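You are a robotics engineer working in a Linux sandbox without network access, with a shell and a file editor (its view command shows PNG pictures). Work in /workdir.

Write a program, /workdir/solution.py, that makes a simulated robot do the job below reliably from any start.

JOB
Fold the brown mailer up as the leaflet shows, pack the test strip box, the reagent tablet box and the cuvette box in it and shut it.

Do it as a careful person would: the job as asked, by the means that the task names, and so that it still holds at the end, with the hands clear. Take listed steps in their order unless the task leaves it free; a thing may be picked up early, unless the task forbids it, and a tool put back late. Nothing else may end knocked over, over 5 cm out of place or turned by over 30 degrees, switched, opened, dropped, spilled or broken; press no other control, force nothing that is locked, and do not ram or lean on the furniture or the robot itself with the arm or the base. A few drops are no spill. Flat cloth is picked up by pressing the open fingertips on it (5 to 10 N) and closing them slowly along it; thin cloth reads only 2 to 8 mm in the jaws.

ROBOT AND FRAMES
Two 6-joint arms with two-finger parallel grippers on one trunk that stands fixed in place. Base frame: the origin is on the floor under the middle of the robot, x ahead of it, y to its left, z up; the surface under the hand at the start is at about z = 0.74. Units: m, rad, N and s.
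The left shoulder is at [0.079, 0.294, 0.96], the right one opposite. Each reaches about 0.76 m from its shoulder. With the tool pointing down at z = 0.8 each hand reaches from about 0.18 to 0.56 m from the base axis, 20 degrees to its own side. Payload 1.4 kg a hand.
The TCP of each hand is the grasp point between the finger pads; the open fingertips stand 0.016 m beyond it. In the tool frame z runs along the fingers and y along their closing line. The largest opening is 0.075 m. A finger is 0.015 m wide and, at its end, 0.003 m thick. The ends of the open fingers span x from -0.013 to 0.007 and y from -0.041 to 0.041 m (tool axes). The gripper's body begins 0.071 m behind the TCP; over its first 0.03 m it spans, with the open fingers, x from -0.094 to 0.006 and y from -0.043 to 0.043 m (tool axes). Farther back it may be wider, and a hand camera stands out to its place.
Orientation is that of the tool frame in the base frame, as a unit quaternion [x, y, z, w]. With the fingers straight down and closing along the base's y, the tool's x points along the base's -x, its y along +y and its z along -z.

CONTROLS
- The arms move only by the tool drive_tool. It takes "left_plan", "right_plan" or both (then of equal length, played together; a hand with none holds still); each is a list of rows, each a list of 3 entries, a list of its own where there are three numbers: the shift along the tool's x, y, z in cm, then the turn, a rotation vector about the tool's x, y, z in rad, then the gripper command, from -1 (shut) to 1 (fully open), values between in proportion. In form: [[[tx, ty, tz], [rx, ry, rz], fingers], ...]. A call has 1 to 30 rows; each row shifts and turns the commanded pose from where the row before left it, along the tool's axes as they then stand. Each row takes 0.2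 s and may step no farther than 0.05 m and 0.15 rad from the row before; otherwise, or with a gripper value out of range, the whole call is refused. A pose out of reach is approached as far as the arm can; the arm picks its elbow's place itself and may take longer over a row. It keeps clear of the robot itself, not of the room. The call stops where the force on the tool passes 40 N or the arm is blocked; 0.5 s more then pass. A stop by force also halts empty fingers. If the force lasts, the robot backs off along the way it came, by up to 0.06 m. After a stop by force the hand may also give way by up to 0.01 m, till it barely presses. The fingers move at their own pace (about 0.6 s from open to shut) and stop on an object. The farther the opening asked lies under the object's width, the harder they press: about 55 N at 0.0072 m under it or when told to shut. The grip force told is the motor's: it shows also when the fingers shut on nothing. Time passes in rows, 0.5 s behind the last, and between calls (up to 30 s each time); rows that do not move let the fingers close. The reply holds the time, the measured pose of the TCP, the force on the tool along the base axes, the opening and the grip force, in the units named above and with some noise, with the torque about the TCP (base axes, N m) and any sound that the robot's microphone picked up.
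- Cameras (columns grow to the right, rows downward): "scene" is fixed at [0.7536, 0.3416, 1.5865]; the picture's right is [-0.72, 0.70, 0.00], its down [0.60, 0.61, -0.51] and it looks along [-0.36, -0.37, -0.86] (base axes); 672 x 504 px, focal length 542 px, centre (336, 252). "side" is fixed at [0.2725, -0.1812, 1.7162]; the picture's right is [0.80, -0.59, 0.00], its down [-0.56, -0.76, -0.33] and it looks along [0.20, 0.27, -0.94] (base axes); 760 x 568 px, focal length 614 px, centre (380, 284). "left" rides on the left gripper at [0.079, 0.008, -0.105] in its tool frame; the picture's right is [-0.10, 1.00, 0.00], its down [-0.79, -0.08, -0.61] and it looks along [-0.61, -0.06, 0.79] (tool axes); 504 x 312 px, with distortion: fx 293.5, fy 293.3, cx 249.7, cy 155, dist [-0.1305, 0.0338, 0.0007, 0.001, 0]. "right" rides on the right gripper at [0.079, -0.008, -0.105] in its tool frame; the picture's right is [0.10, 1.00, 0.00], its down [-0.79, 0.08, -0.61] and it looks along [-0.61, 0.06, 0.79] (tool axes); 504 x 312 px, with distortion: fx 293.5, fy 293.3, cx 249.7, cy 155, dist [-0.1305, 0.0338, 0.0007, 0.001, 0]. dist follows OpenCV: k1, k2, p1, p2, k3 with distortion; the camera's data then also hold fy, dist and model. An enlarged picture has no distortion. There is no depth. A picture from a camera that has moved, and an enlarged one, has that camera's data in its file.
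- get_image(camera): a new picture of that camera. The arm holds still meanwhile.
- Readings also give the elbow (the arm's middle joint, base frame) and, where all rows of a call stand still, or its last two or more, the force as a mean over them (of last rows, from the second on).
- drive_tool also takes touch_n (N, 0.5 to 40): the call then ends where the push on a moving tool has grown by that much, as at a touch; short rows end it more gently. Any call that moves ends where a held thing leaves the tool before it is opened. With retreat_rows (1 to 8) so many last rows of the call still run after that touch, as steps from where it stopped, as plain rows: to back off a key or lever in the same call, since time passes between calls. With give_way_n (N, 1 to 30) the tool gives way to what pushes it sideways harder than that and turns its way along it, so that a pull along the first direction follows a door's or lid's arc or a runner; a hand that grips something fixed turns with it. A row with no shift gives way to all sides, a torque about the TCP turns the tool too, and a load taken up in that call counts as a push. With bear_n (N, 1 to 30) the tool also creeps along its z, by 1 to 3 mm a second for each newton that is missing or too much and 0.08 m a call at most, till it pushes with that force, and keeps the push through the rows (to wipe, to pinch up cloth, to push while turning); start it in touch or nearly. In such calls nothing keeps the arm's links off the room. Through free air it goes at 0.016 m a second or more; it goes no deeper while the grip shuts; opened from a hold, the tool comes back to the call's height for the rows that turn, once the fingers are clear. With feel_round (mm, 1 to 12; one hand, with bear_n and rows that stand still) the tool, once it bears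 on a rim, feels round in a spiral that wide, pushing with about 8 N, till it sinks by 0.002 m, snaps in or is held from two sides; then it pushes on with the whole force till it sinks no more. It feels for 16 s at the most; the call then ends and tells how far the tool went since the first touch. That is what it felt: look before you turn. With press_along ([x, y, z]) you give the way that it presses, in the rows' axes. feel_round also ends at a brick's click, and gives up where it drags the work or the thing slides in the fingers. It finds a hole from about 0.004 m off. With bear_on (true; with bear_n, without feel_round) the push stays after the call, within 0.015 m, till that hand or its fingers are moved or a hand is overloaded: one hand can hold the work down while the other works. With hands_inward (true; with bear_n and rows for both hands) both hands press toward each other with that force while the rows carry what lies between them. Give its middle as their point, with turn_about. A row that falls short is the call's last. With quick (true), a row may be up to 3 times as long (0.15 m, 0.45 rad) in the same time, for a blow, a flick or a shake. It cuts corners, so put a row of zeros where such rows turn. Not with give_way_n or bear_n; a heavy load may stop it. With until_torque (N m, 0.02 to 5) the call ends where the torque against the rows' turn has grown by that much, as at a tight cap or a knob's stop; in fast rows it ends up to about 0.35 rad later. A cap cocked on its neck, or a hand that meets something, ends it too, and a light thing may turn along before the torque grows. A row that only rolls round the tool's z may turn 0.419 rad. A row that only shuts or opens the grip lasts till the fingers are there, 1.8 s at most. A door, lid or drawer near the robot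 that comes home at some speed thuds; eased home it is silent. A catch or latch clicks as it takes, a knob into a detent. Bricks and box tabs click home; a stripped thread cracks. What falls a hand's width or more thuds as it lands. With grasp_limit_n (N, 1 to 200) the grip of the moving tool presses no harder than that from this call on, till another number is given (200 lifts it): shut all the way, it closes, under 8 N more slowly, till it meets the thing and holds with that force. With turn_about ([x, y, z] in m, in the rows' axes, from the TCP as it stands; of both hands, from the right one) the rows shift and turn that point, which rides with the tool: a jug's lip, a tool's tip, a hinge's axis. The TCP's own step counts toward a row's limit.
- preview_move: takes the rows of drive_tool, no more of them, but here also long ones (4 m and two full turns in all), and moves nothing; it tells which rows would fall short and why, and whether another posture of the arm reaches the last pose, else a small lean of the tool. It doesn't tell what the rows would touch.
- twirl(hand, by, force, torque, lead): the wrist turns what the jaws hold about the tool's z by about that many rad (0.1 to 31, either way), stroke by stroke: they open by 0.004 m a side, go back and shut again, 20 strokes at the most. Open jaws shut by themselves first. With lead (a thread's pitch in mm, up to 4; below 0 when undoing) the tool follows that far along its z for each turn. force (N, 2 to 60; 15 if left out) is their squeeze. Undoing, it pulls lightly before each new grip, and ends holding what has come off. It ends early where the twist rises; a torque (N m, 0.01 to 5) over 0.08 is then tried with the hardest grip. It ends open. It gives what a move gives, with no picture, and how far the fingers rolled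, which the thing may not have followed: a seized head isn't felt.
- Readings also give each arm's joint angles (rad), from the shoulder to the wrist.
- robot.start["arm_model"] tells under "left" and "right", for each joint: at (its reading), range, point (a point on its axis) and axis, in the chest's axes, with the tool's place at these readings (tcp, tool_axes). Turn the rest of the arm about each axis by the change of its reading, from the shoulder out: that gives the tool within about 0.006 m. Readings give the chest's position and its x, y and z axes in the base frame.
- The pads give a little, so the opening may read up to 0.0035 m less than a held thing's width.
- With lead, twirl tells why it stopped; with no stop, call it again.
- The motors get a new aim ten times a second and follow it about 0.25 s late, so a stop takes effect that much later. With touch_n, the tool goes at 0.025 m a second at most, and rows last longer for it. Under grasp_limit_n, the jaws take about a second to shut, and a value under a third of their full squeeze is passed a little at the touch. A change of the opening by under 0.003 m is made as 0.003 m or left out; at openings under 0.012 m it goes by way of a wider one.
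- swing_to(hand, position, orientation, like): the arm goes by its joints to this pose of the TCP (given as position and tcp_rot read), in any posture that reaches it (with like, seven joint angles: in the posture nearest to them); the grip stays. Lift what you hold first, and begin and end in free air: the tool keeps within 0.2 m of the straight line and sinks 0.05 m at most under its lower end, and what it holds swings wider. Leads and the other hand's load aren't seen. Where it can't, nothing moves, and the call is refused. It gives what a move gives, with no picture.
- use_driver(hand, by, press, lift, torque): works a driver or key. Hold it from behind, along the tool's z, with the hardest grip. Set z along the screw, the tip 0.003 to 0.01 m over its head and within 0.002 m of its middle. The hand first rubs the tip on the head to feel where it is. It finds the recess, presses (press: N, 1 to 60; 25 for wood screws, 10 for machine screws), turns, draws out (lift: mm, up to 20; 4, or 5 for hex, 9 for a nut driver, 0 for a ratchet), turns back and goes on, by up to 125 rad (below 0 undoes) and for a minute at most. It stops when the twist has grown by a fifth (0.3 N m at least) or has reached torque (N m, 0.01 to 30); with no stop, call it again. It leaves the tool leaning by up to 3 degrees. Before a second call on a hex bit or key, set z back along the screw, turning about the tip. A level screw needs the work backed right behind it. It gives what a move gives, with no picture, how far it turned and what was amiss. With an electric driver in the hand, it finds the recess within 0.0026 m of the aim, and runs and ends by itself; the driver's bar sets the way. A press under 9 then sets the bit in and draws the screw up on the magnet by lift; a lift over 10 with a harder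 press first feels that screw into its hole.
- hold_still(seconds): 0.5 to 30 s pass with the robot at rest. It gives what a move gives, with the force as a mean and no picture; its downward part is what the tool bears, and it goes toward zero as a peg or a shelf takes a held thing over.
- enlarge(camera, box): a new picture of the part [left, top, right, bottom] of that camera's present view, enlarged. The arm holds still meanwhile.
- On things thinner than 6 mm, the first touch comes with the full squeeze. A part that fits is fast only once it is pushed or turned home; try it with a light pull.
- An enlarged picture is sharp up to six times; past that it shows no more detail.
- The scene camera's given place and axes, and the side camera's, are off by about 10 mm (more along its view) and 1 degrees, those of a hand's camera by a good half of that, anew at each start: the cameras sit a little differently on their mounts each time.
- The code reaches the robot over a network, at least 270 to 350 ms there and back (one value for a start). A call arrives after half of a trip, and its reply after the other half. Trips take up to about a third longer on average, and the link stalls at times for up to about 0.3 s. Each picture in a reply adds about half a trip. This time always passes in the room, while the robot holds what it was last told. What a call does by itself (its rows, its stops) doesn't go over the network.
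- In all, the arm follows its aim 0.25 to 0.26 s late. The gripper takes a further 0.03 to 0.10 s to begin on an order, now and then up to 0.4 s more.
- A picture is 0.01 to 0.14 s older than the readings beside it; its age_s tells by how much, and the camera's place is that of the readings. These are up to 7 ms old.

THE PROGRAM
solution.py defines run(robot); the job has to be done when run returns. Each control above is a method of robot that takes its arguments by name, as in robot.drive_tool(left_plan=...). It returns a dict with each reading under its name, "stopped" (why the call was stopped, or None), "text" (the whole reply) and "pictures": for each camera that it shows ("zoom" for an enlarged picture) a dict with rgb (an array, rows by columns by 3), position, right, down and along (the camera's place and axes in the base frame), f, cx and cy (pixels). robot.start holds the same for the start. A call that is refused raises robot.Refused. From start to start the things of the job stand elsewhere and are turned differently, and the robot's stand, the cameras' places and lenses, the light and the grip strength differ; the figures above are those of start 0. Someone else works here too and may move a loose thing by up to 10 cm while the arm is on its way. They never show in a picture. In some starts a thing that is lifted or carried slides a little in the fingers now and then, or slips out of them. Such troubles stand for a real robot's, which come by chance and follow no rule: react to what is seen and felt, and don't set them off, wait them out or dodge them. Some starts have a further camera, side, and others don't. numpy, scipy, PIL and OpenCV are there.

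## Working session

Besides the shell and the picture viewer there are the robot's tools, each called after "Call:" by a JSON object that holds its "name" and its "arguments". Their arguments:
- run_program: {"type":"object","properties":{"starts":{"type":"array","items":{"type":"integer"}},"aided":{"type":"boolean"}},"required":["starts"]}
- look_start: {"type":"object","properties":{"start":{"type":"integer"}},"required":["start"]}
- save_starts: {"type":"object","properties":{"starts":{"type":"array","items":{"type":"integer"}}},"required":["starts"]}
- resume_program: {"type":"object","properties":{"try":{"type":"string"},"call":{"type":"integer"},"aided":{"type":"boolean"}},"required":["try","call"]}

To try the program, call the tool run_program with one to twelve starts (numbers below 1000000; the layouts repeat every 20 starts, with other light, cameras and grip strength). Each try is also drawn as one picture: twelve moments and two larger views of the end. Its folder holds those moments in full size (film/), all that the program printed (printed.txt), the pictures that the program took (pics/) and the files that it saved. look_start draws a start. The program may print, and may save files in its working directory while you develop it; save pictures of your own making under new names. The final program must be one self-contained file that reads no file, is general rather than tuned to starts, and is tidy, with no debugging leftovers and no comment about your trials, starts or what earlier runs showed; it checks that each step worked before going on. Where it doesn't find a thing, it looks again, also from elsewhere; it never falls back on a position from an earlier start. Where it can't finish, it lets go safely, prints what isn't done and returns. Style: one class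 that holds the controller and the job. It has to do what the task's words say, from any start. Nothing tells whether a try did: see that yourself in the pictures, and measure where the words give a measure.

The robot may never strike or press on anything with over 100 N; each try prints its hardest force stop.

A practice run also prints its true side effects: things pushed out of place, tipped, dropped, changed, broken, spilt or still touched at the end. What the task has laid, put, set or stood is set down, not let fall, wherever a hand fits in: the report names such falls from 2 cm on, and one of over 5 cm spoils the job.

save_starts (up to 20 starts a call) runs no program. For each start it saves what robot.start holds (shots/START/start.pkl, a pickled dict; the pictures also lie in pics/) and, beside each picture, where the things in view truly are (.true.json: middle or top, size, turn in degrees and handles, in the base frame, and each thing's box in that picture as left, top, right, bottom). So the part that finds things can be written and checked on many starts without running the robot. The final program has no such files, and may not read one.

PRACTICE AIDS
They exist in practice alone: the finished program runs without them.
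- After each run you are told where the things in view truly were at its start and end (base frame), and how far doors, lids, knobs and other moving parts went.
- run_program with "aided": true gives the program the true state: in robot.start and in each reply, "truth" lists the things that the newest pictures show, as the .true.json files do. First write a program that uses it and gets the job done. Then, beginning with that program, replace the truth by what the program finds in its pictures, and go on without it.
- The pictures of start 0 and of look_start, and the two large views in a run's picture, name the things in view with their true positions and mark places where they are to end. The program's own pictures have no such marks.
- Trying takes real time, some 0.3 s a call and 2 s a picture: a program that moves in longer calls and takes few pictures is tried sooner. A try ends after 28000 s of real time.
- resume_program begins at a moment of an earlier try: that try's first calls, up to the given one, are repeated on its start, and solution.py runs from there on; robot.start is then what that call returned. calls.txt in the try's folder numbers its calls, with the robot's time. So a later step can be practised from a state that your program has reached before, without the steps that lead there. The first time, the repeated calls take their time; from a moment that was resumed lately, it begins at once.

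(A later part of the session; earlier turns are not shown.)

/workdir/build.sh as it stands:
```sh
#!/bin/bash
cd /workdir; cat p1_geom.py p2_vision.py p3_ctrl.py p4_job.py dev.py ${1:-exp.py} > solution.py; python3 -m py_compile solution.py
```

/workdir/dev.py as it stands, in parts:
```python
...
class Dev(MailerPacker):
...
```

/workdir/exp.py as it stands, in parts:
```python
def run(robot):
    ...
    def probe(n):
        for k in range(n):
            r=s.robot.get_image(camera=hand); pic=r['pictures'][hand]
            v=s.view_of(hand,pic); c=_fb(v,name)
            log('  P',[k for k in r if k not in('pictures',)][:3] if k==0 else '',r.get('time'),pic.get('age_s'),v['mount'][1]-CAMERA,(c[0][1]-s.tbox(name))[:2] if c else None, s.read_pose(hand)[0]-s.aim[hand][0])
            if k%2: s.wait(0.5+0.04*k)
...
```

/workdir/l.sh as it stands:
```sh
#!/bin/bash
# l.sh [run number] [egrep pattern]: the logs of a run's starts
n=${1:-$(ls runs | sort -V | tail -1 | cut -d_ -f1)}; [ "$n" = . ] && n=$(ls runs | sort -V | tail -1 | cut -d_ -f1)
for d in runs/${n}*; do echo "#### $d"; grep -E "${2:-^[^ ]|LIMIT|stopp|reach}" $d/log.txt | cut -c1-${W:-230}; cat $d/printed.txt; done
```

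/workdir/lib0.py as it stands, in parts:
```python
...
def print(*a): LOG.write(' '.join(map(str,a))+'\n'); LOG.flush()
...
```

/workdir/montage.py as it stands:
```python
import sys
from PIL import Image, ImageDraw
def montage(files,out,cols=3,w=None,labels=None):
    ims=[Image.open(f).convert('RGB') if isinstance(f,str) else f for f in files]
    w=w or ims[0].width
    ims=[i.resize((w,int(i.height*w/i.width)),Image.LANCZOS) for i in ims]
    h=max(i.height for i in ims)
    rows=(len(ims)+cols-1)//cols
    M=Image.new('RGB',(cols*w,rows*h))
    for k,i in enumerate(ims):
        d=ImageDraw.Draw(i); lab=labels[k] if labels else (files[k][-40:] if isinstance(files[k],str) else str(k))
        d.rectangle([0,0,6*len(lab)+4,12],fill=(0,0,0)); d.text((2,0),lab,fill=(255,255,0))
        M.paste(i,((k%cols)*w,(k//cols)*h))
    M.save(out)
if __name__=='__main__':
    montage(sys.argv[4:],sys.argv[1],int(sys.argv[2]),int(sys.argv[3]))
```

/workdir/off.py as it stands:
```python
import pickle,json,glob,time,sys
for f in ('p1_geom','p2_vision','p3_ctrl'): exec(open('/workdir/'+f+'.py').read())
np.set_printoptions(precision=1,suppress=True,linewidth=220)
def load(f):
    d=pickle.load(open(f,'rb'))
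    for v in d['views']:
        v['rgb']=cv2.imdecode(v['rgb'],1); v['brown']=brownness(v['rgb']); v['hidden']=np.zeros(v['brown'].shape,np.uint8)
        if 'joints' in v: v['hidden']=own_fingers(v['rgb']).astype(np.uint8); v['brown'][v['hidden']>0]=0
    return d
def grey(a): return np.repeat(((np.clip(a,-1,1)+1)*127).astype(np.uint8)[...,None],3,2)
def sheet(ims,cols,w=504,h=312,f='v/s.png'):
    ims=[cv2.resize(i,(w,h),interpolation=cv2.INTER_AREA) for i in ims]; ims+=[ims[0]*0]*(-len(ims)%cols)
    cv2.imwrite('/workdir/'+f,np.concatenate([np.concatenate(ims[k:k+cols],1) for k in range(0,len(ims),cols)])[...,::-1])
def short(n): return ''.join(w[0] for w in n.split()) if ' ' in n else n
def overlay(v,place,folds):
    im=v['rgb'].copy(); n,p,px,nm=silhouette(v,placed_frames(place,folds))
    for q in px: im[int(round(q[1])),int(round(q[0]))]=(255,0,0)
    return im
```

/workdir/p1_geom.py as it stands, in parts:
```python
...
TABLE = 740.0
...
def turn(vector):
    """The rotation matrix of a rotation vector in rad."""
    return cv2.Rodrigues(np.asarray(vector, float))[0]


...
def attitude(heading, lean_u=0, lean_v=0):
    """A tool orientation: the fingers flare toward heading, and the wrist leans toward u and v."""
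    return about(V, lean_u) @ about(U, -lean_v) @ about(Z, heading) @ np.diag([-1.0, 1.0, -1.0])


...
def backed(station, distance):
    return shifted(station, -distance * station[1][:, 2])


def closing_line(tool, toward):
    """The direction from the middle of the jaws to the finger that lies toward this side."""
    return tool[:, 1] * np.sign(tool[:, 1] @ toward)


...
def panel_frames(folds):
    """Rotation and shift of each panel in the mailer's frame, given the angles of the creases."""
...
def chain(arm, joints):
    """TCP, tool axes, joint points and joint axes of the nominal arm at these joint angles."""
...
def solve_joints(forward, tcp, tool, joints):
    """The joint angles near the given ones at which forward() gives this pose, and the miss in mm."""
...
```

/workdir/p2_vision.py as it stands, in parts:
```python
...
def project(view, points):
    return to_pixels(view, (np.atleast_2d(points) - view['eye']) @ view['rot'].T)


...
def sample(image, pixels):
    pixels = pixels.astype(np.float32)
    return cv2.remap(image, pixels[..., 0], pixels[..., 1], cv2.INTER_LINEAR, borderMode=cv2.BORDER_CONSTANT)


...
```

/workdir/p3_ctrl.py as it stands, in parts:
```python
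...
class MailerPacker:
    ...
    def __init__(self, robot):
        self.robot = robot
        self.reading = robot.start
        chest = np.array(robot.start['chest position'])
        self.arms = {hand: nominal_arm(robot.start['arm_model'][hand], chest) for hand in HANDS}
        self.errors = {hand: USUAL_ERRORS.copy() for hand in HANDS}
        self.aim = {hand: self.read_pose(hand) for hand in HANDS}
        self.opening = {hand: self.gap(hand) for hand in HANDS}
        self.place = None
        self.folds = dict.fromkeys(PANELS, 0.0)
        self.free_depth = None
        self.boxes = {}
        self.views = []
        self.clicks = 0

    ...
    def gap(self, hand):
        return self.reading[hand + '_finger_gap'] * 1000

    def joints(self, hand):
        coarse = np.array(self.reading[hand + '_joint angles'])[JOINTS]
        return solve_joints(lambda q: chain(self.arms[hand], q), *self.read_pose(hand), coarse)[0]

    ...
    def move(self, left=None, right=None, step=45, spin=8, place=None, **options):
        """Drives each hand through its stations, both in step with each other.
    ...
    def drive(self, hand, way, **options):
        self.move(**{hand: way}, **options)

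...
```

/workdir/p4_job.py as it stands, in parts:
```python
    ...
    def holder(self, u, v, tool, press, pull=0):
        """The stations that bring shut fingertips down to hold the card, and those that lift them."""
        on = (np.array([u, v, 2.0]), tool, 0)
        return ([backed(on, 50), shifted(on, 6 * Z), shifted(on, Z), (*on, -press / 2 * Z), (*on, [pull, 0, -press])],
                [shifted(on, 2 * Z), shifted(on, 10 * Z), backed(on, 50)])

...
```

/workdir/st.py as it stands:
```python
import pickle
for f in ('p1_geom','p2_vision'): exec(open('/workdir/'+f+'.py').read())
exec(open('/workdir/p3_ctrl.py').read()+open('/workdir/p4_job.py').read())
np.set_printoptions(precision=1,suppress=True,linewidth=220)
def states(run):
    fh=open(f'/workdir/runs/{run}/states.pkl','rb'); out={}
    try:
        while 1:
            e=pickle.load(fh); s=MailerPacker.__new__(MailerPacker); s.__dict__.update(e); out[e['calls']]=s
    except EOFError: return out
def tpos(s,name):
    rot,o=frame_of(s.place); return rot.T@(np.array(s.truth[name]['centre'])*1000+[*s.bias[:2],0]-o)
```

Call:
{"name": "resume_program", "arguments": {"try": "076_start63", "call": 50, "aided": true}}

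```text
start 63: the program ran to its end; ended at 135 s after 56 calls; force stops 0; side effects: none; picture: runs/077_start63/film.png
truly, at the start (base frame, m): brown mailer middle [0.392, 0.032, 0.741], turned -99.0 degrees; test strip box middle [0.428, 0.415, 0.748], turned 83.0 degrees; brown mailer inside top [0.396, 0.031, 0.743], turned -99.0 degrees; reagent tablet box middle [0.361, 0.322, 0.749], turned 73.0 degrees; cuvette box middle [0.469, -0.207, 0.748], turned 155.0 degrees; brown mailer left front ear middle [0.329, 0.162, 0.741], turned to -0.0 degrees (shut 90.0, open 0.0); brown mailer left inner wall middle [0.423, 0.226, 0.741], turned to 0.0 degrees (shut 90.0, open 0.0); brown mailer left wall top middle [0.418, 0.193, 0.741], turned to 0.0 degrees (shut 90.0, open 0.0); brown mailer left outer wall middle [0.412, 0.159, 0.741], turned to -0.0 degrees (shut 90.0, open 0.0); brown mailer front wall middle [0.309, 0.045, 0.741], turned to 0.0 degrees (shut 90.0, open 0.0); brown mailer left back ear middle [0.493, 0.136, 0.741], turned to 0.0 degrees (shut 90.0, open 0.0); brown mailer right inner wall middle [0.362, -0.162, 0.741], turned to 0.0 degrees (shut 90.0, open 0.0); brown mailer back wall middle [0.476, 0.019, 0.741], turned to -0.0 degrees (shut 90.0, open 0.0); brown mailer right wall top middle [0.367, -0.129, 0.741], turned to 0.0 degrees (shut 90.0, open 0.0); brown mailer left lid wing middle [0.575, 0.114, 0.741], turned to 0.0 degrees (shut 90.0, open 0.0); brown mailer right outer wall middle [0.372, -0.096, 0.741], turned to -0.0 degrees (shut 90.0, open 0.0)
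truly, at the end (base frame, m): brown mailer middle [0.392, 0.032, 0.741], turned -99.0 degrees; test strip box middle [0.428, 0.415, 0.748], turned 83.0 degrees; brown mailer inside top [0.396, 0.031, 0.743], turned -99.0 degrees; reagent tablet box middle [0.522, 0.432, 0.749], turned 90.0 degrees; cuvette box middle [0.469, -0.207, 0.748], turned 155.0 degrees; brown mailer right wall top middle [0.367, -0.129, 0.741], turned to 0.0 degrees (shut 90.0, open 0.0); brown mailer left wall top middle [0.418, 0.193, 0.741], turned to 0.0 degrees (shut 90.0, open 0.0); brown mailer right inner wall middle [0.362, -0.162, 0.741], turned to 0.0 degrees (shut 90.0, open 0.0); brown mailer left inner wall middle [0.423, 0.226, 0.741], turned to 0.0 degrees (shut 90.0, open 0.0); brown mailer right outer wall middle [0.372, -0.096, 0.741], turned to -0.0 degrees (shut 90.0, open 0.0); brown mailer left outer wall middle [0.412, 0.159, 0.741], turned to -0.0 degrees (shut 90.0, open 0.0); brown mailer left front ear middle [0.329, 0.162, 0.741], turned to -0.0 degrees (shut 90.0, open 0.0); brown mailer right front ear middle [0.292, -0.072, 0.741], turned to -0.0 degrees (shut 90.0, open 0.0); brown mailer right back ear middle [0.456, -0.098, 0.741], turned to 0.0 degrees (shut 90.0, open 0.0); brown mailer left back ear middle [0.493, 0.136, 0.741], turned to 0.0 degrees (shut 90.0, open 0.0); brown mailer front wall middle [0.309, 0.045, 0.741], turned to 0.0 degrees (shut 90.0, open 0.0)
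truly, parts that move: brown mailer left front ear turns from 90 (shut) to 0 (open) degrees: -0 at the start, -0 to -0 on the way, -0 at the end; brown mailer left inner wall turns from 90 (shut) to 0 (open) degrees: 0 at the start, 0 to 0 on the way, 0 at the end; brown mailer left wall top turns from 90 (shut) to 0 (open) degrees: 0 at the start, 0 to 0 on the way, 0 at the end; brown mailer left outer wall turns from 90 (shut) to 0 (open) degrees: -0 at the start, -0 to -0 on the way, -0 at the end; brown mailer front wall turns from 90 (shut) to 0 (open) degrees: 0 at the start, 0 to 0 on the way, 0 at the end; brown mailer left back ear turns from 90 (shut) to 0 (open) degrees: 0 at the start, 0 to 0 on the way, 0 at the end; brown mailer right inner wall turns from 90 (shut) to 0 (open) degrees: 0 at the start, 0 to 0 on the way, 0 at the end; brown mailer back wall turns from 90 (shut) to 0 (open) degrees: -0 at the start, -0 to -0 on the way, -0 at the end
```

```bash
cd /workdir && W=170 ./l.sh . .
```

```text
#### runs/077_start63
station 0 0 True
  #51 run:1568 |l [530 431 118] e[14.6  2.8 -2.9] F[-10  -3  -3] g74.5 > 
[-0.26, 1.025, 0.0, 0.679, 1.26, 1.593, -0.291]
  P ['stopped', 'text', 'taken'] None 0.13 [-0.8  0.3 -0.4] [15.1  3.4] [14.1  2.5 -1.2]
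  P  None 0.123 [-0.8  0.3 -0.4] [15.1  3. ] [14.1  2.5 -1.2]
  #54 wait > 
  P  None 0.122 [-0.2  0.1 -0.1] [15.6  3.4] [15.2  2.8 -0.4]
  P  None 0.122 [-0.3  0.1 -0.1] [15.   2.9] [15.2  2.8 -0.4]
  #57 wait > 
  P  None 0.104 [-0.2  0.1 -0.1] [15.1  3. ] [15.3  2.8 -0.4]
  P  None 0.113 [-0.2  0.1 -0. ] [15.  3.] [15.3  2.8 -0.4]
  #60 wait > 
  P  None 0.106 [-0.3  0.1 -0.1] [15.2  3.4] [15.3  2.8 -0.5]
  P  None 0.102 [-0.3  0.2 -0.1] [15.2  3.1] [15.3  2.8 -0.5]
  #63 wait > 
  #64 run:1570 |l [-33 160 172] e[-2.7 -0.   1.9] F[4 0 1] g74.5 |r [ -29 -160  170] e[ 1.5 -0.4 -0.4] F[ 0 -1  0] g75.0 > 
station -17 0 True
  #65 run:1568 |l [477 427 116] e[ 0.4 -1.1 -0.1] F[-3 -1 -1] g74.5 > 
[-0.319, 0.496, 0.0, 1.602, 0.641, 1.503, -0.33]
  P ['stopped', 'text', 'taken'] None 0.108 [-0.1  0.2  0.1] [2.2 0.1] [ 0.5 -1.2 -0.1]
  P  None 0.128 [-0.1  0.2  0.1] [1.7 0.1] [ 0.5 -1.2 -0.1]
  #68 wait > 
  P  None 0.107 [-0.   0.3  0.2] [1.8 0.2] [ 0.6 -1.2 -0. ]
  P  None 0.12 [-0.   0.3  0.2] [1.8 0.2] [ 0.6 -1.2 -0. ]
  #71 wait > 
  P  None 0.112 [-0.   0.3  0.2] [1.9 0.2] [ 0.7 -1.2 -0. ]
  P  None 0.122 [-0.   0.3  0.2] [2.  0.5] [ 0.7 -1.2 -0. ]
  #74 wait > 
  P  None 0.107 [-0.   0.3  0.2] [1.9 0.2] [ 0.7 -1.2 -0. ]
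  P  None 0.114 [-0.   0.3  0.2] [1.5 0.2] [ 0.7 -1.2 -0. ]
  #77 wait > 
  #78 run:1570 |l [-29 160 169] e[ 0.8  0.4 -1.2] F[3 0 1] g74.5 |r [ -29 -161  170] e[ 1.5 -0.5 -0.4] F[0 0 0] g75.0 > 
station 0 -45 True
  #79 run:1568 |l [514 428 119] e[-0.9 -0.9 -2.1] F[-6 -1 -2] g74.5 > 
[-0.206, 0.881, 0.0, 0.948, 1.192, 1.592, -1.014]
  P ['stopped', 'text', 'taken'] None 0.13 [-0.1  0.4 -1.2] [9.3 1.3] [-0.9 -0.9 -2.2]
  P  None 0.103 [-0.1  0.5 -1.3] [9.6 1.1] [-0.9 -0.9 -2.2]
  #82 wait > 
  P  None 0.105 [ 0.1 -0.1  0.1] [9.8 1.2] [-0.1 -0.4 -0.7]
  P  None 0.125 [ 0.1 -0.1  0.1] [9.3 1.2] [-0.1 -0.4 -0.7]
  #85 wait > 
  P  None 0.107 [ 0.1 -0.2  0.1] [9.4 1.2] [ 0.  -0.4 -0.6]
  P  None 0.107 [ 0.1 -0.2  0.1] [9.4 1.2] [ 0.  -0.4 -0.6]
  #88 wait > 
  P  None 0.126 [-0.  -0.1 -0. ] [9.5 1.2] [ 0.1 -0.4 -0.6]
  P  None 0.102 [-0.  -0.1 -0. ] [9.2 1.4] [ 0.1 -0.4 -0.6]
  #91 wait > 
  #92 run:1570 |l [-29 159 170] e[ 0.6 -0.6  0.1] F[4 1 0] g74.5 |r [ -29 -161  170] e[ 1.5 -0.5 -0.3] F[ 1 -1  1] g75.0 > 
station -33 0 True
  #93 run:1568 |l [445 429 104] e[0.6 0.  1.2] F[0 1 2] g74.5 > 
[-0.4, 0.213, 0.0, 2.133, 0.136, 1.381, -0.367]
  P ['stopped', 'text', 'taken'] None 0.105 [-0.3  0.1  0.2] [-2.6 -0.3] [0.6 0.  1.3]
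  P  None 0.115 [-0.2  0.1  0.3] [-2.8 -0.3] [0.6 0.  1.3]
  #96 wait > 
  P  None 0.11 [-0.2 -0.1  0.3] [-2.1  0.1] [ 0.5 -0.2  1.1]
  P  None 0.11 [-0.1 -0.1  0.2] [-2.2  0.1] [ 0.5 -0.2  1.1]
  #99 wait > 
  P  None 0.105 [-0.2 -0.2  0.3] [-2.4 -0. ] [ 0.4 -0.2  1. ]
  P  None 0.128 [-0.2 -0.2  0.3] [-2.2 -0.2] [ 0.4 -0.2  1. ]
  #102 wait > 
  P  None 0.117 [-0.3 -0.2  0.2] [-2.3 -0.2] [ 0.4 -0.2  0.9]
  P  None 0.13 [-0.2 -0.2  0.3] [-2.4 -0.2] [ 0.4 -0.2  0.9]
  #105 wait > 
  #106 run:1570 |l [-29 160 171] e[0.6 0.2 0.6] F[ 0  1 -1] g74.5 |r [ -28 -161  170] e[ 1.6 -0.6 -0.3] F[1 0 0] g75.0 > 
```

```bash
cd /workdir && ls runs/077_start63/film; python3 - <<'E'
from st import *
S=states('076_start63'); s=S[51]
np.set_printoptions(precision=3)
print(s.errors['left']); print(s.arms['left']['range'])
q=s.joints('left'); print(q, solve_joints(lambda q: chain(s.arms['left'], q), *s.aim['left'], q)[0])
for c in (418,435,451,49,50):
    s=S[c]; q=s.joints('left'); print(c,q, q-solve_joints(lambda q: chain(s.arms['left'], q), *s.aim['left'], q)[0], s.reading['left_wrist_force'], s.reading['left_wrist_torque'])
E
f=$(ls runs/077_start63/film/* | sed -n '2p;3p;4p;8p'); python3 montage.py v/s.png 2 760 $f
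```

```text
00_0s.png
01_12s.png
02_22s.png
03_33s.png
04_47s.png
05_60s.png
06_78s.png
07_90s.png
08_101s.png
09_112s.png
10_127s.png
11_135s.png
[ 0.001  0.024  0.002  0.105 -0.031  0.028  0.012 -0.012 -0.    17.377  0.806 -2.853  0.014 -0.005  0.002  2.412 -4.801 -1.977]
[[-2.583  3.019]
 [-1.536  2.059]
 [ 0.035  3.054]
 [-1.536  1.536]
 [ 0.035  3.107]
 [-2.059  2.059]]
[-0.26   1.032  0.667  1.253  1.594 -0.291] [-0.263  1.033  0.659  1.332  1.593 -0.289]
418 [-0.206  0.979  0.749  1.274  1.59  -1.016] [-0.    -0.014  0.014 -0.022 -0.003  0.002] [-10.1, -1.7, -1.1] [0.0, -0.02, -0.01]
435 [-0.182  0.923  0.866  1.229  1.588 -1.778] [ 0.001 -0.001  0.003 -0.007 -0.004  0.002] [-8.8, -0.7, -1.5] [0.01, -0.01, 0.01]
451 [-0.343  0.945  0.828  1.25   1.59  -1.15 ] [ 0.001  0.001  0.001 -0.003 -0.005  0.006] [-6.1, -3.5, -1.0] [-0.01, -0.03, 0.01]
49 [-0.26   1.132  0.93   0.982  1.593 -0.294] [ 0.001 -0.002  0.007  0.015  0.    -0.006] [-7.3, -2.8, 0.9] [0.0, 0.04, -0.07]
50 [-0.263  1.035  0.761  1.227  1.593 -0.292] [ 0.003  0.009 -0.011  0.001  0.    -0.   ] [-4.8, -1.6, -1.5] [-0.03, -0.03, 0.01]
```

View /workdir/v/s.png

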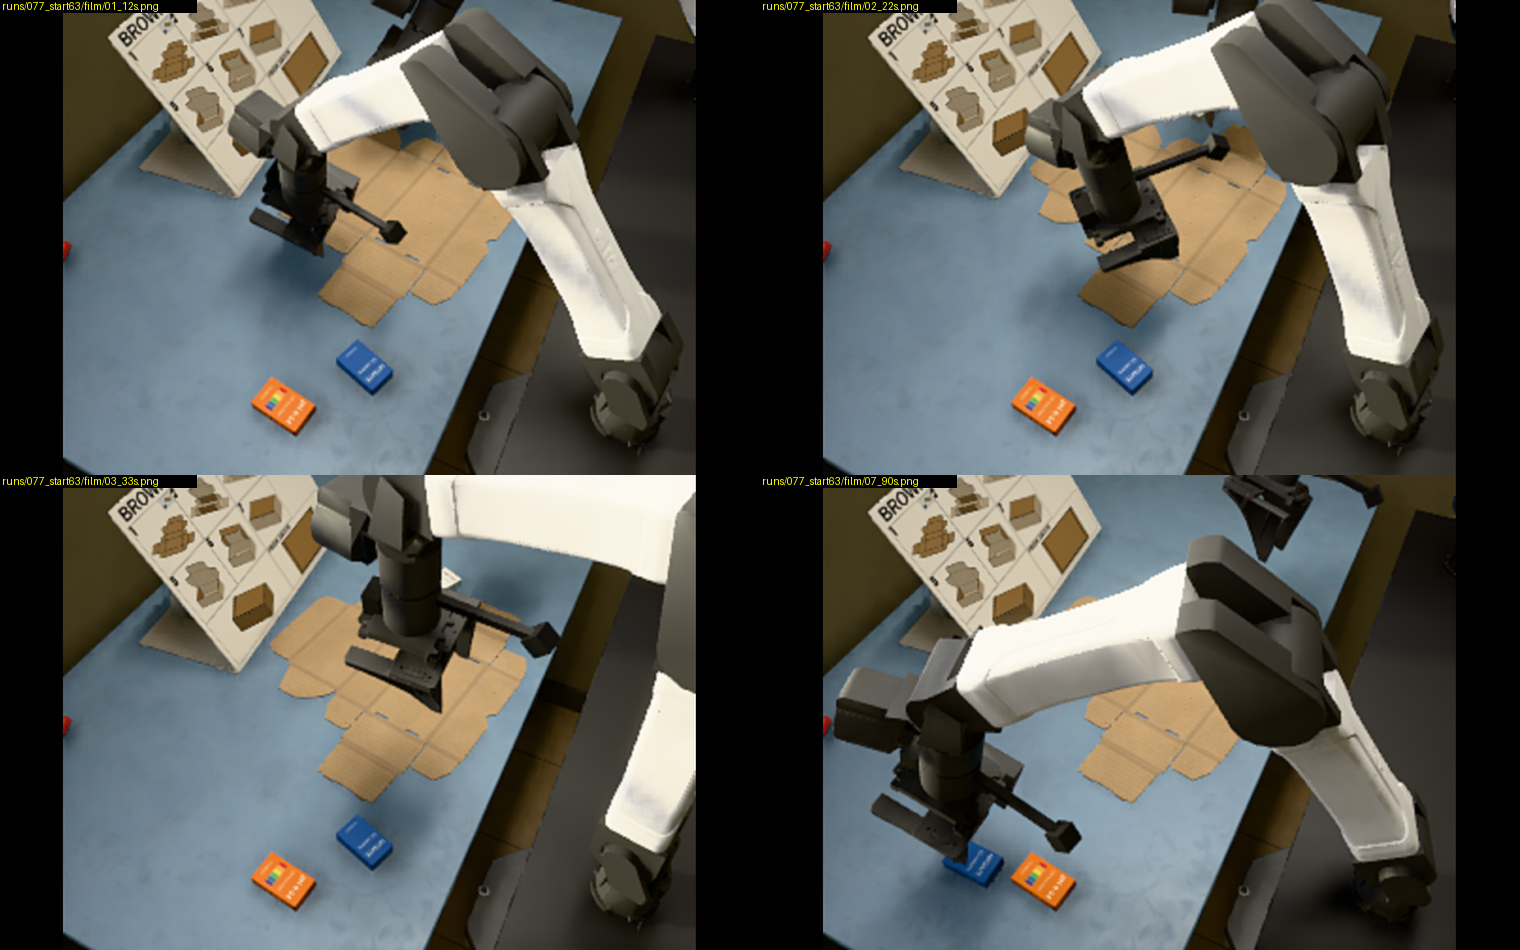

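```bash
cd /workdir && W=170 ./l.sh 076_start60 . | awk '/== 1 /{f=1} /== 2/{f=0} f' | grep -v -E 'survey:|search:' | tail -32; grep -h '^C ' runs/07[46]*/log.txt | cut -c1-40 | tr '\n' ';' ; python3 - <<'E'
from st import *
import re
for r in sorted(__import__('glob').glob('runs/076*')):
    S=states(r[5:]); s=S[max(S)]
    print(r[5:],(s.errors['left'][3:6]*100).round(0),(s.errors['right'][3:6]*100).round(0),[l for l in s.reading['text'].split('\n') if 'stops so' in l])
S=states('076_start61'); prev=None
for c,s in S.items():
    l=[l for l in s.reading['text'].split('\n') if 'stop' in l]
    if l!=prev: print(c,l)
    prev=l
E
```

```text
B #50 tsb 0.98 [383.1 432.4   0. ] err [-0.8  2.2 -0.1]
  #51 close_look:926 |l [574 204 115] e[-0.  -0.8 -0.7] F[-7  0 -2] g75.0 > 
B #52 rtb 0.95 [609.2 208.1  -0.5] err [-0.7  2.9 -0.6]
  #53 pick_up:970 |l [601 206   6] e[ 0.  -2.1  0.3] F[-2  1  2] g64.0 > 
  #54 pick_up:972 |l [601 206   5] e[-0.5 -2.2 -1.3] F[2 0 0] g39.6 > 
  #55 carry:979 |l [480 430   7] e[-1.7  0.2  1.5] F[-1  0  2] g39.6 > 
  #56 carry:986 |l [476 429  96] e[-0.9 -0.6 -0.4] F[ 0 -1 -2] g45.6 > 
  #57 close_look:926 |l [480 429 121] e[-0.  -0.7  0.2] F[-4 -2 -1] g74.6 > 
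B #58 rtb 0.98 [490.7 431.2   0. ] err [-0.3  2.1 -1.1]
  #59 close_look:926 |r [ 444 -299  121] e[ 0.9 -0.   0.3] F[-4 -1  0] g75.0 > 
B #60 cb 0.97 [ 444.2 -300.2   55. ] err [ 4.2  3.6 -0.1]
  #61 pick_up:970 |r [ 444 -301    7] e[ 0.2 -0.7  1.4] F[-1  0  0] g68.0 > 
  #62 pick_up:972 |r [ 444 -301    6] e[-0.  -0.5  0. ] F[ 0  0 -1] g0.0 > 
X let_go Interrupted('the cuvette box was missed')
  #63 let_go:756 |l [478 428 168] e[-1.9 -1.1 -1.9] F[10  3  1] g74.6 > 
  #64 let_go:756 |r [ 444 -300  106] e[-0.7  0.2  0.4] F[ 0  0 -1] g0.0 > 
  #65 close_look:926 |r [ 445 -301  123] e[ 0.7 -0.9  1.5] F[0 0 0] g74.8 > 
B #66 cb 0.72 [ 417.5 -345.6  -85. ] err [15.5  2.2 38.9]
  #67 pick_up:970 |r [ 417 -345   12] e[-0.7  1.1  6.2] F[-4 -1 16] g67.8 > 
  #68 pick_up:972 |r [ 415 -340   13] e[-3.   5.4  6.7] F[ 0  0 13] g0.0 > 
X let_go Interrupted('the cuvette box was missed')
  #69 let_go:756 |l [478 428 170] e[-0.  -0.3 -0.4] F[-6 -1 -1] g74.6 > 
  #70 let_go:756 |r [ 415 -341  113] e[-0.3  1.5 -0.1] F[-1  1 -2] g0.0 > 
  #71 close_look:926 |r [ 417 -346  121] e[-0.6 -0.7 -0.1] F[ 1 -1  1] g74.5 > 
B #72 cb 0.97 [ 402.7 -325.9  -85. ] err [ 5.7  2.  -0.1] 0.80 [800.6   0.8 -86.5] err [403.7 328.6  -1.6]
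  #73 pick_up:970 |r [ 403 -327    7] e[ 0.2 -0.9  1.4] F[-3  1  2] g67.5 > 
  #74 pick_up:972 |r [ 402 -326    7] e[-0.9 -0.4  0.6] F[0 0 1] g43.3 > 
  #75 carry:979 |r [ 381 -430    8] e[ 0.6 -0.1  1.6] F[1 1 2] g43.3 > 
  #76 carry:986 |r [ 376 -430   96] e[0.6 0.4 0.2] F[ 4 -1 -2] g49.1 > 
  #77 close_look:926 |r [ 381 -430  121] e[0.2 0.1 0.2] F[ 3 -1 -1] g75.0 > 
B #78 cb 0.97 [ 383.  -428.7   -0.5] err [ 7.   1.1 -0.6] 0.86 [760.6 -81.2 -90.5] err [384.6 348.7  89.4]
  #79 clear_work_area:1033 |l [-31 161 168] e[-1.5  0.5 -1.7] F[4 0 1] g74.6 |r [ -29 -161  169] e[ 0.9 -1.2 -0.7] F[3 1 0] g75.0 > 
C cost 2.3 shots 12 coarse [318.  42.  -;C cost 2.2 shots 11 coarse [336. 114.  -;C cost 1.7 shots 12 coarse [288.  66. -3;C cost 1.6 shots 12 coarse [288. -12. -1;C cost 2.4 shots 12 coarse [318. 108.  1;C cost 1.8 shots 12 coarse [444.  60. -2;C cost 2.0 shots 12 coarse [276.  18.  -;C cost 1.9 shots 12 coarse [360.  30.  3;C cost 1.9 shots 12 coarse [318.  42.  -;C cost 1.7 shots 12 coarse [288.  66. -3;C cost 1.7 shots 12 coarse [276.  18.  -;C cost 1.5 shots 12 coarse [372.  36. -2;C cost 1.9 shots 12 coarse [288. 126.   ;C cost 2.4 shots 12 coarse [396.  36. -1;C cost 2.0 shots 12 coarse [354. 102. -1;C cost 2.0 shots 12 coarse [306. -30.   ;C cost 2.8 shots 12 coarse [408. -96.   ;C cost 2.0 shots 12 coarse [336. -30.   ;076_start28 [-0.  1. -1.] [-1. -4. -3.] []
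076_start35 [-1.  2.  6.] [-0.  3.  8.] []
076_start49 [ 2.  6. -5.] [-0.  1.  6.] []
076_start60 [ 6.  2. -5.] [ 1. -2. -1.] []
076_start61 [ 1.  2. -2.] [-2. -1. -1.] ['stops so far: 1, the hardest at 40 N']
076_start63 [10. -3.  3.] [ 0.  3. -4.] []
076_start64 [-1. -3. -1.] [-0. -2.  2.] []
076_start65 [ 1.  4. -2.] [-3.  3.  2.] []
076_start71 [-0.  7. -4.] [-1. -2.  1.] []
076_start72 [-4. -2.  4.] [-4.  1. -0.] []
1 []
38 ['stops so far: 1, the hardest at 40 N']
```

```bash
cd /workdir && W=330 ./l.sh 076_start61 . | awk '/== 1 /{f=1} /== 2/{f=0} f' | head -10; grep -l -E 'stopped in row' runs/07[46]*/log.txt; grep -h -E 'search:93[34].*(reach|stop|short)' runs/07[46]*/log.txt | cut -c1-300 | head
```

```text
== 1 make room for folding652.8644764749276: call 28 t 35 real 110
  #29 search:933 |l [-28 159 170] e[ 1.8 -1.2 -0.2] F[2 0 2] g75.0 |r [ -29 -161  170] e[ 1.1 -1.2  0.4] F[3 1 2] g75.0 > 
  #30 search:934 |l [385 249 209] e[-0.  -0.9 -1.3] F[-3  1 -1] g75.0 |r [ 386 -249  210] e[0.9 0.8 0.1] F[-4  0 -2] g75.0 > 
  #33 search:934 |l [387 385 210] e[ 2.   4.9 -0.1] F[-2  0 -1] g75.0 |r [ 383 -377  209] e[-2.4  2.8 -1. ] F[-2  0  0] g75.0 > 
  #38 search:934 |l [374 477 209] e[  4.3 -22.9  -1.2] F[2 0 0] g75.0 |r [ 372 -471  210] e[ 1.8 29.4 -0.2] F[0 0 0] g75.0 > 
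  #41 search:934 |l [400 401 199] e[-0.   1.4 -0.9] F[6 1 2] g75.0 |r [ 399 -400  199] e[-0.6 -0.2 -0.7] F[2 0 1] g75.0 > 
  #44 search:935 |l [-31 161 171] e[-0.6  1.1  0.9] F[2 0 0] g75.0 |r [ -29 -161  168] e[ 0.9 -0.9 -2.2] F[4 1 2] g75.0 > 
B search {'tsb': (1, [array([521.1, 342.4, -49.5])]), 'rtb': (1, [array([411.6, 415. ,  28.5])]), 'cb': (1, [array([ 347.5, -198.9,    8.5])])}
  #45 close_look:926 |l [523 342 122] e[ 1.4 -0.2  1.4] F[-5  0  0] g75.0 > 
B #46 tsb 0.97 [520.1 342.2 -49.5] err [-0.7  1.9 -0.3]
runs/074_start35/log.txt
runs/074_start47/log.txt
runs/074_start50/log.txt
runs/076_start64/log.txt
```

```bash
cd /workdir && ls runs/076_start61/pics | sed -n '40,70p' | tr '\n' ' '; sed -n '33,41p' runs/076_start61/calls.txt; python3 montage.py v/s.png 3 504 runs/076_start61/film/00* runs/076_start61/pics/0{3[4-9],40}_*.png
```

```text
028_left.png 029_right.json 029_right.png 031_left.json 031_left.png 032_right.json 032_right.png 036_left.json 036_left.png 037_right.json 037_right.png 040_left.json 040_left.png 041_right.json 041_right.png 045_left.json 045_left.png 046_right.json 046_right.png 049_left.json 049_left.png 050_right.json 050_right.png 054_left.json 054_left.png 062_left.json 062_left.png 065_left.json 065_left.png 067_right.json 067_right.png 33 43.6 s drive_tool
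34 43.9 s get_image
35 44.4 s get_image
36 46.2 s drive_tool
37 47.2 s swing_to
38 48.2 s swing_to
39 48.6 s get_image
40 49.2 s get_image
41 52.4 s drive_tool
```

View /workdir/v/s.png

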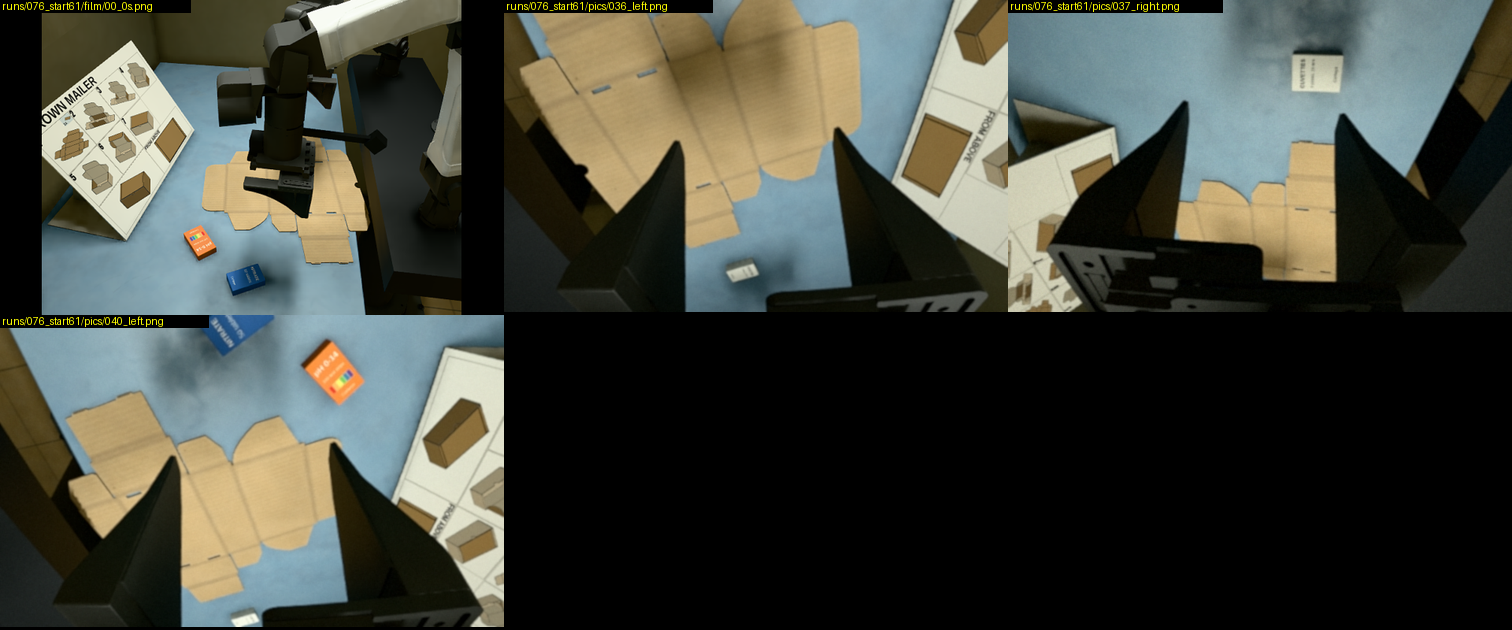

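```bash
cd /workdir && cat > t5.py <<'E'
from off import *
ims=[]
xs,ys=np.arange(0,1000,4.),np.arange(-900,900,4.)
for n in range(20):
    st=pickle.load(open(f'shots/{n}/start.pkl','rb')); acc=np.zeros((len(xs),len(ys),3),np.uint8)
    for name in ('side','scene'):
        if name not in st['pictures']: continue
        p=st['pictures'][name]; v={k:p[k] for k in ('rgb','f','cx','cy')}
        v['rot']=Rotation.from_matrix([p['right'],p['down'],p['along']]).as_matrix(); v['eye']=np.array(p['position'])*1000
        P=np.stack([*np.meshgrid(xs,ys,indexing='ij'),np.full((len(xs),len(ys)),TABLE)],-1)
        q=project(v,P.reshape(-1,3)).reshape(len(xs),len(ys),2); im=sample(v['rgb'],q)
        m=im.max(2)>0; acc[m]=im[m]
    acc=np.ascontiguousarray(acc[::-1,::-1])
    for y in (-600,-500,500,600): acc[:,int((900-y)/4)]=(255,255,0) if abs(y)==600 else (255,0,0)
    cv2.putText(acc,str(n),(5,20),0,.7,(255,255,255),2); ims.append(acc)
sheet(ims,4,405,225)
E
python3 t5.py
```

```text
(no output)
```

View /workdir/v/s.png

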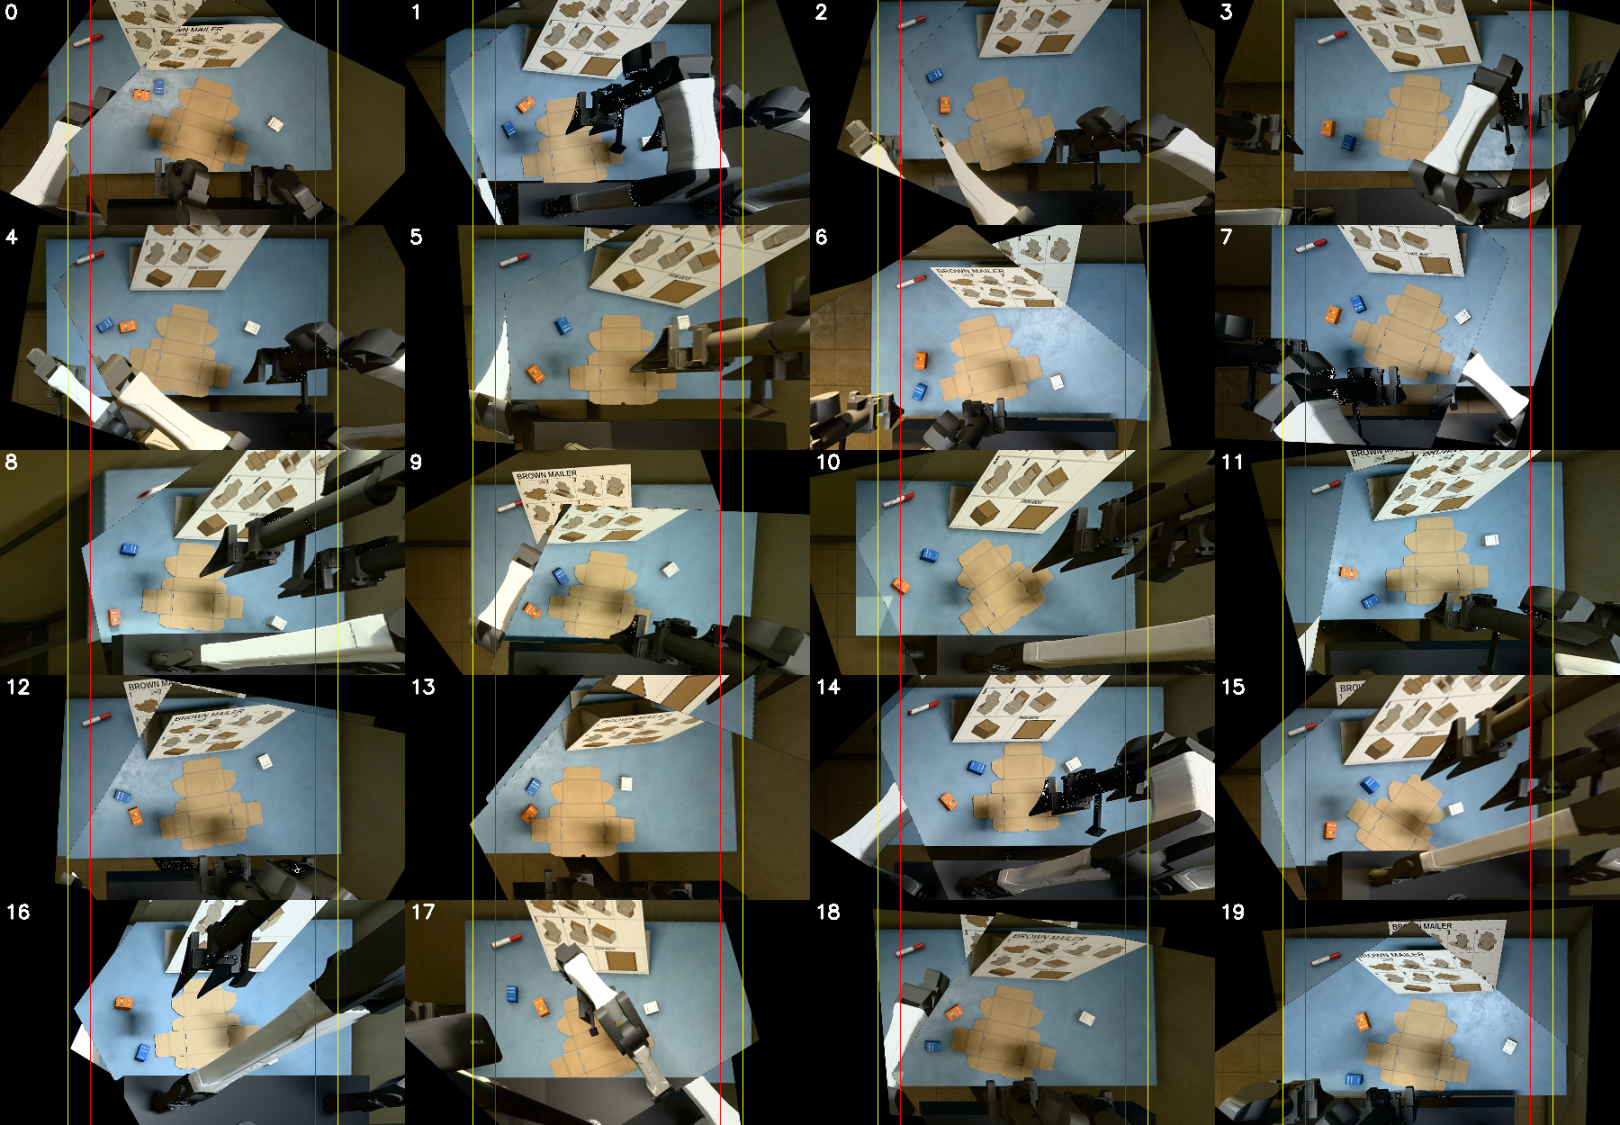

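```bash
cd /workdir && grep -E 'prise:[0-9]+ \|l \[ ?-?7[0-9] +10[0-9] +5[0-9]\]' runs/07[3-6]*/log.txt | sed -E 's/runs.//; s/.log.txt: +/ /; s/prise:[0-9]+ .l//' | cut -c1-130 | awk '{print}' | grep -c . ; grep -E 'prise:[0-9]+ \|l \[ ?-?7[0-9] +10[0-9] +5[0-9]\]' runs/07[3-6]*/log.txt | sed -E 's/runs.//; s/.log.txt: +/ /; s/prise:[0-9]+ .l//' | cut -c1-150 | grep -E 'lo=|floor=1|ro='; cat pr.py; cat reach.py | head -40
```

```text
39
076_start49 #155  [-75 104  54] e[-2.6 -0.  -2.8] F[-1  0 -7] g61.1 > rbe=9 ro=14 back=15 lo=-14 lfe=-11 rfe=12 floor=14 U=8 V=1 TH=-4
076_start71 #109  [ 74 104  53] e[ 1.4  0.3 -3.6] F[ 5 -2 -7] g60.4 > rfe=12 ro=13 lo=-15 back=12 rbe=12 lbe=-11 lw=1 floor=13 U=-6 V=2 TH=4
import pickle,glob,re,sys
for d in sorted(glob.glob(f'runs/{sys.argv[1]}*')):
    L=open(d+'/log.txt').read().split('\n'); S={}
    fh=open(d+'/states.pkl','rb')
    try:
        while 1:
            e=pickle.load(fh); S[e['calls']]=e
    except EOFError: pass
    out=[]
    for l in L:
        if l.startswith('== sq'): out.append('\n '+l[3:16])
        m=re.match(r'  #(\d+) prise:(\d+) \|l',l)
        if m:
            e=S[int(m[1])]; r=e['reading']; t=e['truth']; w='back' if e['next']==2 else 'front'
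            a=t[f'brown mailer {w} wall']['now']
            if 'g6' in l.split('|')[1] and '|r' in l: out.append(f'\n   {w}:')
            elif r['left_finger_gap']<.062 : out.append(f"{a:.0f}/{r['left_grasp_force']:.0f}/{r['left_finger_gap']*1000:.1f}")
    print(d,*out)
import pickle
for f in ('p1_geom','p2_vision'): exec(open(f+'.py').read())
exec(open('p3_ctrl.py').read()+open('p4_job.py').read())
np.set_printoptions(precision=1,suppress=True,linewidth=220)
class R: start=pickle.load(open('shots/16/start.pkl','rb'))
s=MailerPacker(R); s.free_depth=770; s.place=np.array([350,0,0.])
```

```bash
cd /workdir && cat > exp.py <<'E'
def run(robot):
    run_,call,wall=('076_start71',108,'back') if robot.start['time']<200 else ('076_start49',154,'front')
    s=self=Dev(robot,(run_,call))
    outward = U if wall == 'back' else -U
    def lever(angle, span=56, press=32, share=0.0, opening=0):
        rot, shift = panel_frames({wall: angle})[wall]
        tool = rot @ turn(np.cross(Z, outward) * 3 / span) @ attitude(-90)
        across, force = closing_line(tool, rot @ outward), -press * Z
        edge = rot @ ((115.5 if opening else 112.5) * outward + 104 * V) + shift
        return (edge - 1.2 * Z - across * span / 2, tool, opening,
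                np.r_[force, np.cross(across * span * (share - 0.5), force)])
    down, up = self.holder(-15, -70, attitude(0, 0, -30), 12)
    s.move(right=up[:2])
    down, up = self.holder(0, 0, attitude(0, 0, -38), 22)
    s.move(right=down[1:])
    loose = lever(15, 62, 0, opening=self.gap('left') + 7)
    self.drive('left', [(*lever(15)[:2], loose[2], -20 * Z)] * 2 + [loose], grasp_limit_n=200)
    for d in (3,6,10,15,25,50): self.drive('left',backed(loose, d))
    self.move(right=up)
E
./build.sh; grep -E '^(108|154) ' runs/076_start71/calls.txt runs/076_start49/calls.txt
```

```text
runs/076_start71/calls.txt:108 181.7 s drive_tool
runs/076_start71/calls.txt:154 266.4 s drive_tool
runs/076_start49/calls.txt:108 170.2 s swing_to
runs/076_start49/calls.txt:154 253.2 s drive_tool
```

Call:
{"name": "resume_program", "arguments": {"try": "076_start71", "call": 108, "aided": true}}

```text
start 71: the program ran to its end; ended at 195 s after 10 calls; force stops 0; side effects: none; picture: runs/078_start71/film.png
truly, at the start (base frame, m): brown mailer middle [0.418, -0.092, 0.741], turned -89.0 degrees; test strip box middle [0.448, 0.309, 0.748], turned -9.0 degrees; brown mailer inside top [0.422, -0.092, 0.743], turned -89.0 degrees; reagent tablet box middle [0.318, 0.213, 0.749], turned 28.0 degrees; cuvette box middle [0.583, -0.319, 0.748], turned -175.0 degrees; brown mailer front wall middle [0.333, -0.094, 0.741], turned to 0.0 degrees (shut 90.0, open 0.0); brown mailer right front ear middle [0.337, -0.212, 0.741], turned to -0.0 degrees (shut 90.0, open 0.0); brown mailer right outer wall middle [0.421, -0.221, 0.741], turned to -0.0 degrees (shut 90.0, open 0.0); brown mailer left front ear middle [0.332, 0.025, 0.741], turned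 to -0.0 degrees (shut 90.0, open 0.0); brown mailer right wall top middle [0.422, -0.254, 0.741], turned to 0.0 degrees (shut 90.0, open 0.0); brown mailer left inner wall middle [0.413, 0.104, 0.741], turned to 0.0 degrees (shut 90.0, open 0.0); brown mailer left outer wall middle [0.415, 0.037, 0.741], turned to -0.0 degrees (shut 90.0, open 0.0); brown mailer left wall top middle [0.414, 0.071, 0.741], turned to 0.0 degrees (shut 90.0, open 0.0); brown mailer back wall middle [0.502, -0.09, 0.741], turned to -0.0 degrees (shut 90.0, open 0.0); brown mailer right inner wall middle [0.422, -0.288, 0.741], turned to 0.0 degrees (shut 90.0, open 0.0); brown mailer right back ear middle [0.504, -0.208, 0.741], turned to 0.0 degrees (shut 90.0, open 0.0)
truly, at the end (base frame, m): brown mailer middle [0.359, -0.011, 0.752], turned -88.0 degrees; test strip box middle [0.388, 0.423, 0.748], turned -91.0 degrees; brown mailer inside top [0.363, -0.011, 0.753], turned -88.0 degrees; reagent tablet box middle [0.496, 0.424, 0.749], turned 89.0 degrees; cuvette box middle [0.376, -0.438, 0.748], turned -91.0 degrees; brown mailer left back ear middle [0.438, 0.11, 0.742], turned to 1.1 degrees (shut 90.0, open 0.0); brown mailer right outer wall middle [0.363, -0.14, 0.753], turned to 0.8 degrees (shut 90.0, open 0.0); brown mailer left outer wall middle [0.355, 0.118, 0.752], turned to 0.1 degrees (shut 90.0, open 0.0); brown mailer front wall middle [0.277, -0.013, 0.769], turned to 0.1 degrees (shut 90.0, open 0.0); brown mailer back wall middle [0.443, -0.008, 0.742], turned to 11.4 degrees (shut 90.0, open 0.0); brown mailer left wall top middle [0.355, 0.152, 0.752], turned to 0.7 degrees (shut 90.0, open 0.0); brown mailer right front ear middle [0.281, -0.132, 0.769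], turned to 1.4 degrees (shut 90.0, open 0.0); brown mailer left lid wing middle [0.523, 0.103, 0.742], turned to -0.1 degrees (shut 90.0, open 0.0); brown mailer right back ear middle [0.445, -0.127, 0.742], turned to 0.6 degrees (shut 90.0, open 0.0); brown mailer right wall top middle [0.364, -0.174, 0.753], turned to 0.0 degrees (shut 90.0, open 0.0); brown mailer left inner wall middle [0.354, 0.185, 0.753], turned to 0.7 degrees (shut 90.0, open 0.0)
truly, parts that move: brown mailer front wall turns from 90 (shut) to 0 (open) degrees: 0 at the start, 0 to 0.1 on the way, 0.1 at the end; brown mailer right front ear turns from 90 (shut) to 0 (open) degrees: -0 at the start, -0 to 1.4 on the way, 1.4 at the end; brown mailer right outer wall turns from 90 (shut) to 0 (open) degrees: -0 at the start, -0 to 1 on the way, 0.8 at the end; brown mailer left front ear turns from 90 (shut) to 0 (open) degrees: -0 at the start, -0 to -0 on the way, 0 at the end; brown mailer right wall top turns from 90 (shut) to 0 (open) degrees: 0 at the start, 0 to 0 on the way, 0 at the end; brown mailer left inner wall turns from 90 (shut) to 0 (open) degrees: 0 at the start, 0 to 0.7 on the way, 0.7 at the end; brown mailer left outer wall turns from 90 (shut) to 0 (open) degrees: -0 at the start, -2.1 to 0.1 on the way, 0.1 at the end; brown mailer left wall top turns from 90 (shut) to 0 (open) degrees: 0 at the start, 0 to 0.8 on the way, 0.7 at the end
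```

```bash
cd /workdir && W=220 ./l.sh . .
```

```text
#### runs/078_start71
  #109 run:1568 |r [-15 -69  11] e[-0.1  0.7 -0.5] F[ 2  0 -3] g0.0 > back=14
  #110 run:1570 |r [-1 -6 -4] e[-1.2 -5.6 -5.5] F[-1  0 20] g0.0 > 
  #111 run:1572 |l [ 88 104   8] e[ 4.2  0.5 -0.3] F[-2  0 -2] g60.0 > back=13
  #112 run:1573 |l [ 88 104   9] e[ 4.7 -0.4 -2.6] F[ 1  2 -5] g60.4 > 
  #113 run:1573 |l [ 86 104  10] e[ 3.3 -0.5 -3.7] F[  8  -4 -11] g60.8 > V=2
  #114 run:1573 |l [ 83 105  13] e[ 2.   0.8 -5.5] F[  4  -1 -11] g60.8 > lo=-2 back=11 U=-2 TH=2
  #115 run:1573 |l [ 81 105  21] e[ 1.1  0.7 -1.6] F[ 1  0 -2] g60.8 > rfe=1 lo=0
  #116 run:1573 |l [ 78 104  32] e[ 0.3  0.2 -0.8] F[ 4 -2 -1] g60.8 > 
  #117 run:1573 |l [ 73 105  56] e[-0.2  0.7 -1. ] F[ 1  0 -3] g60.8 > 
  #118 run:1574 |r [  1 -32  40] e[ 1.2 -1.2 -0.9] F[ 3  1 -2] g0.0 > floor=11 U=-0
```

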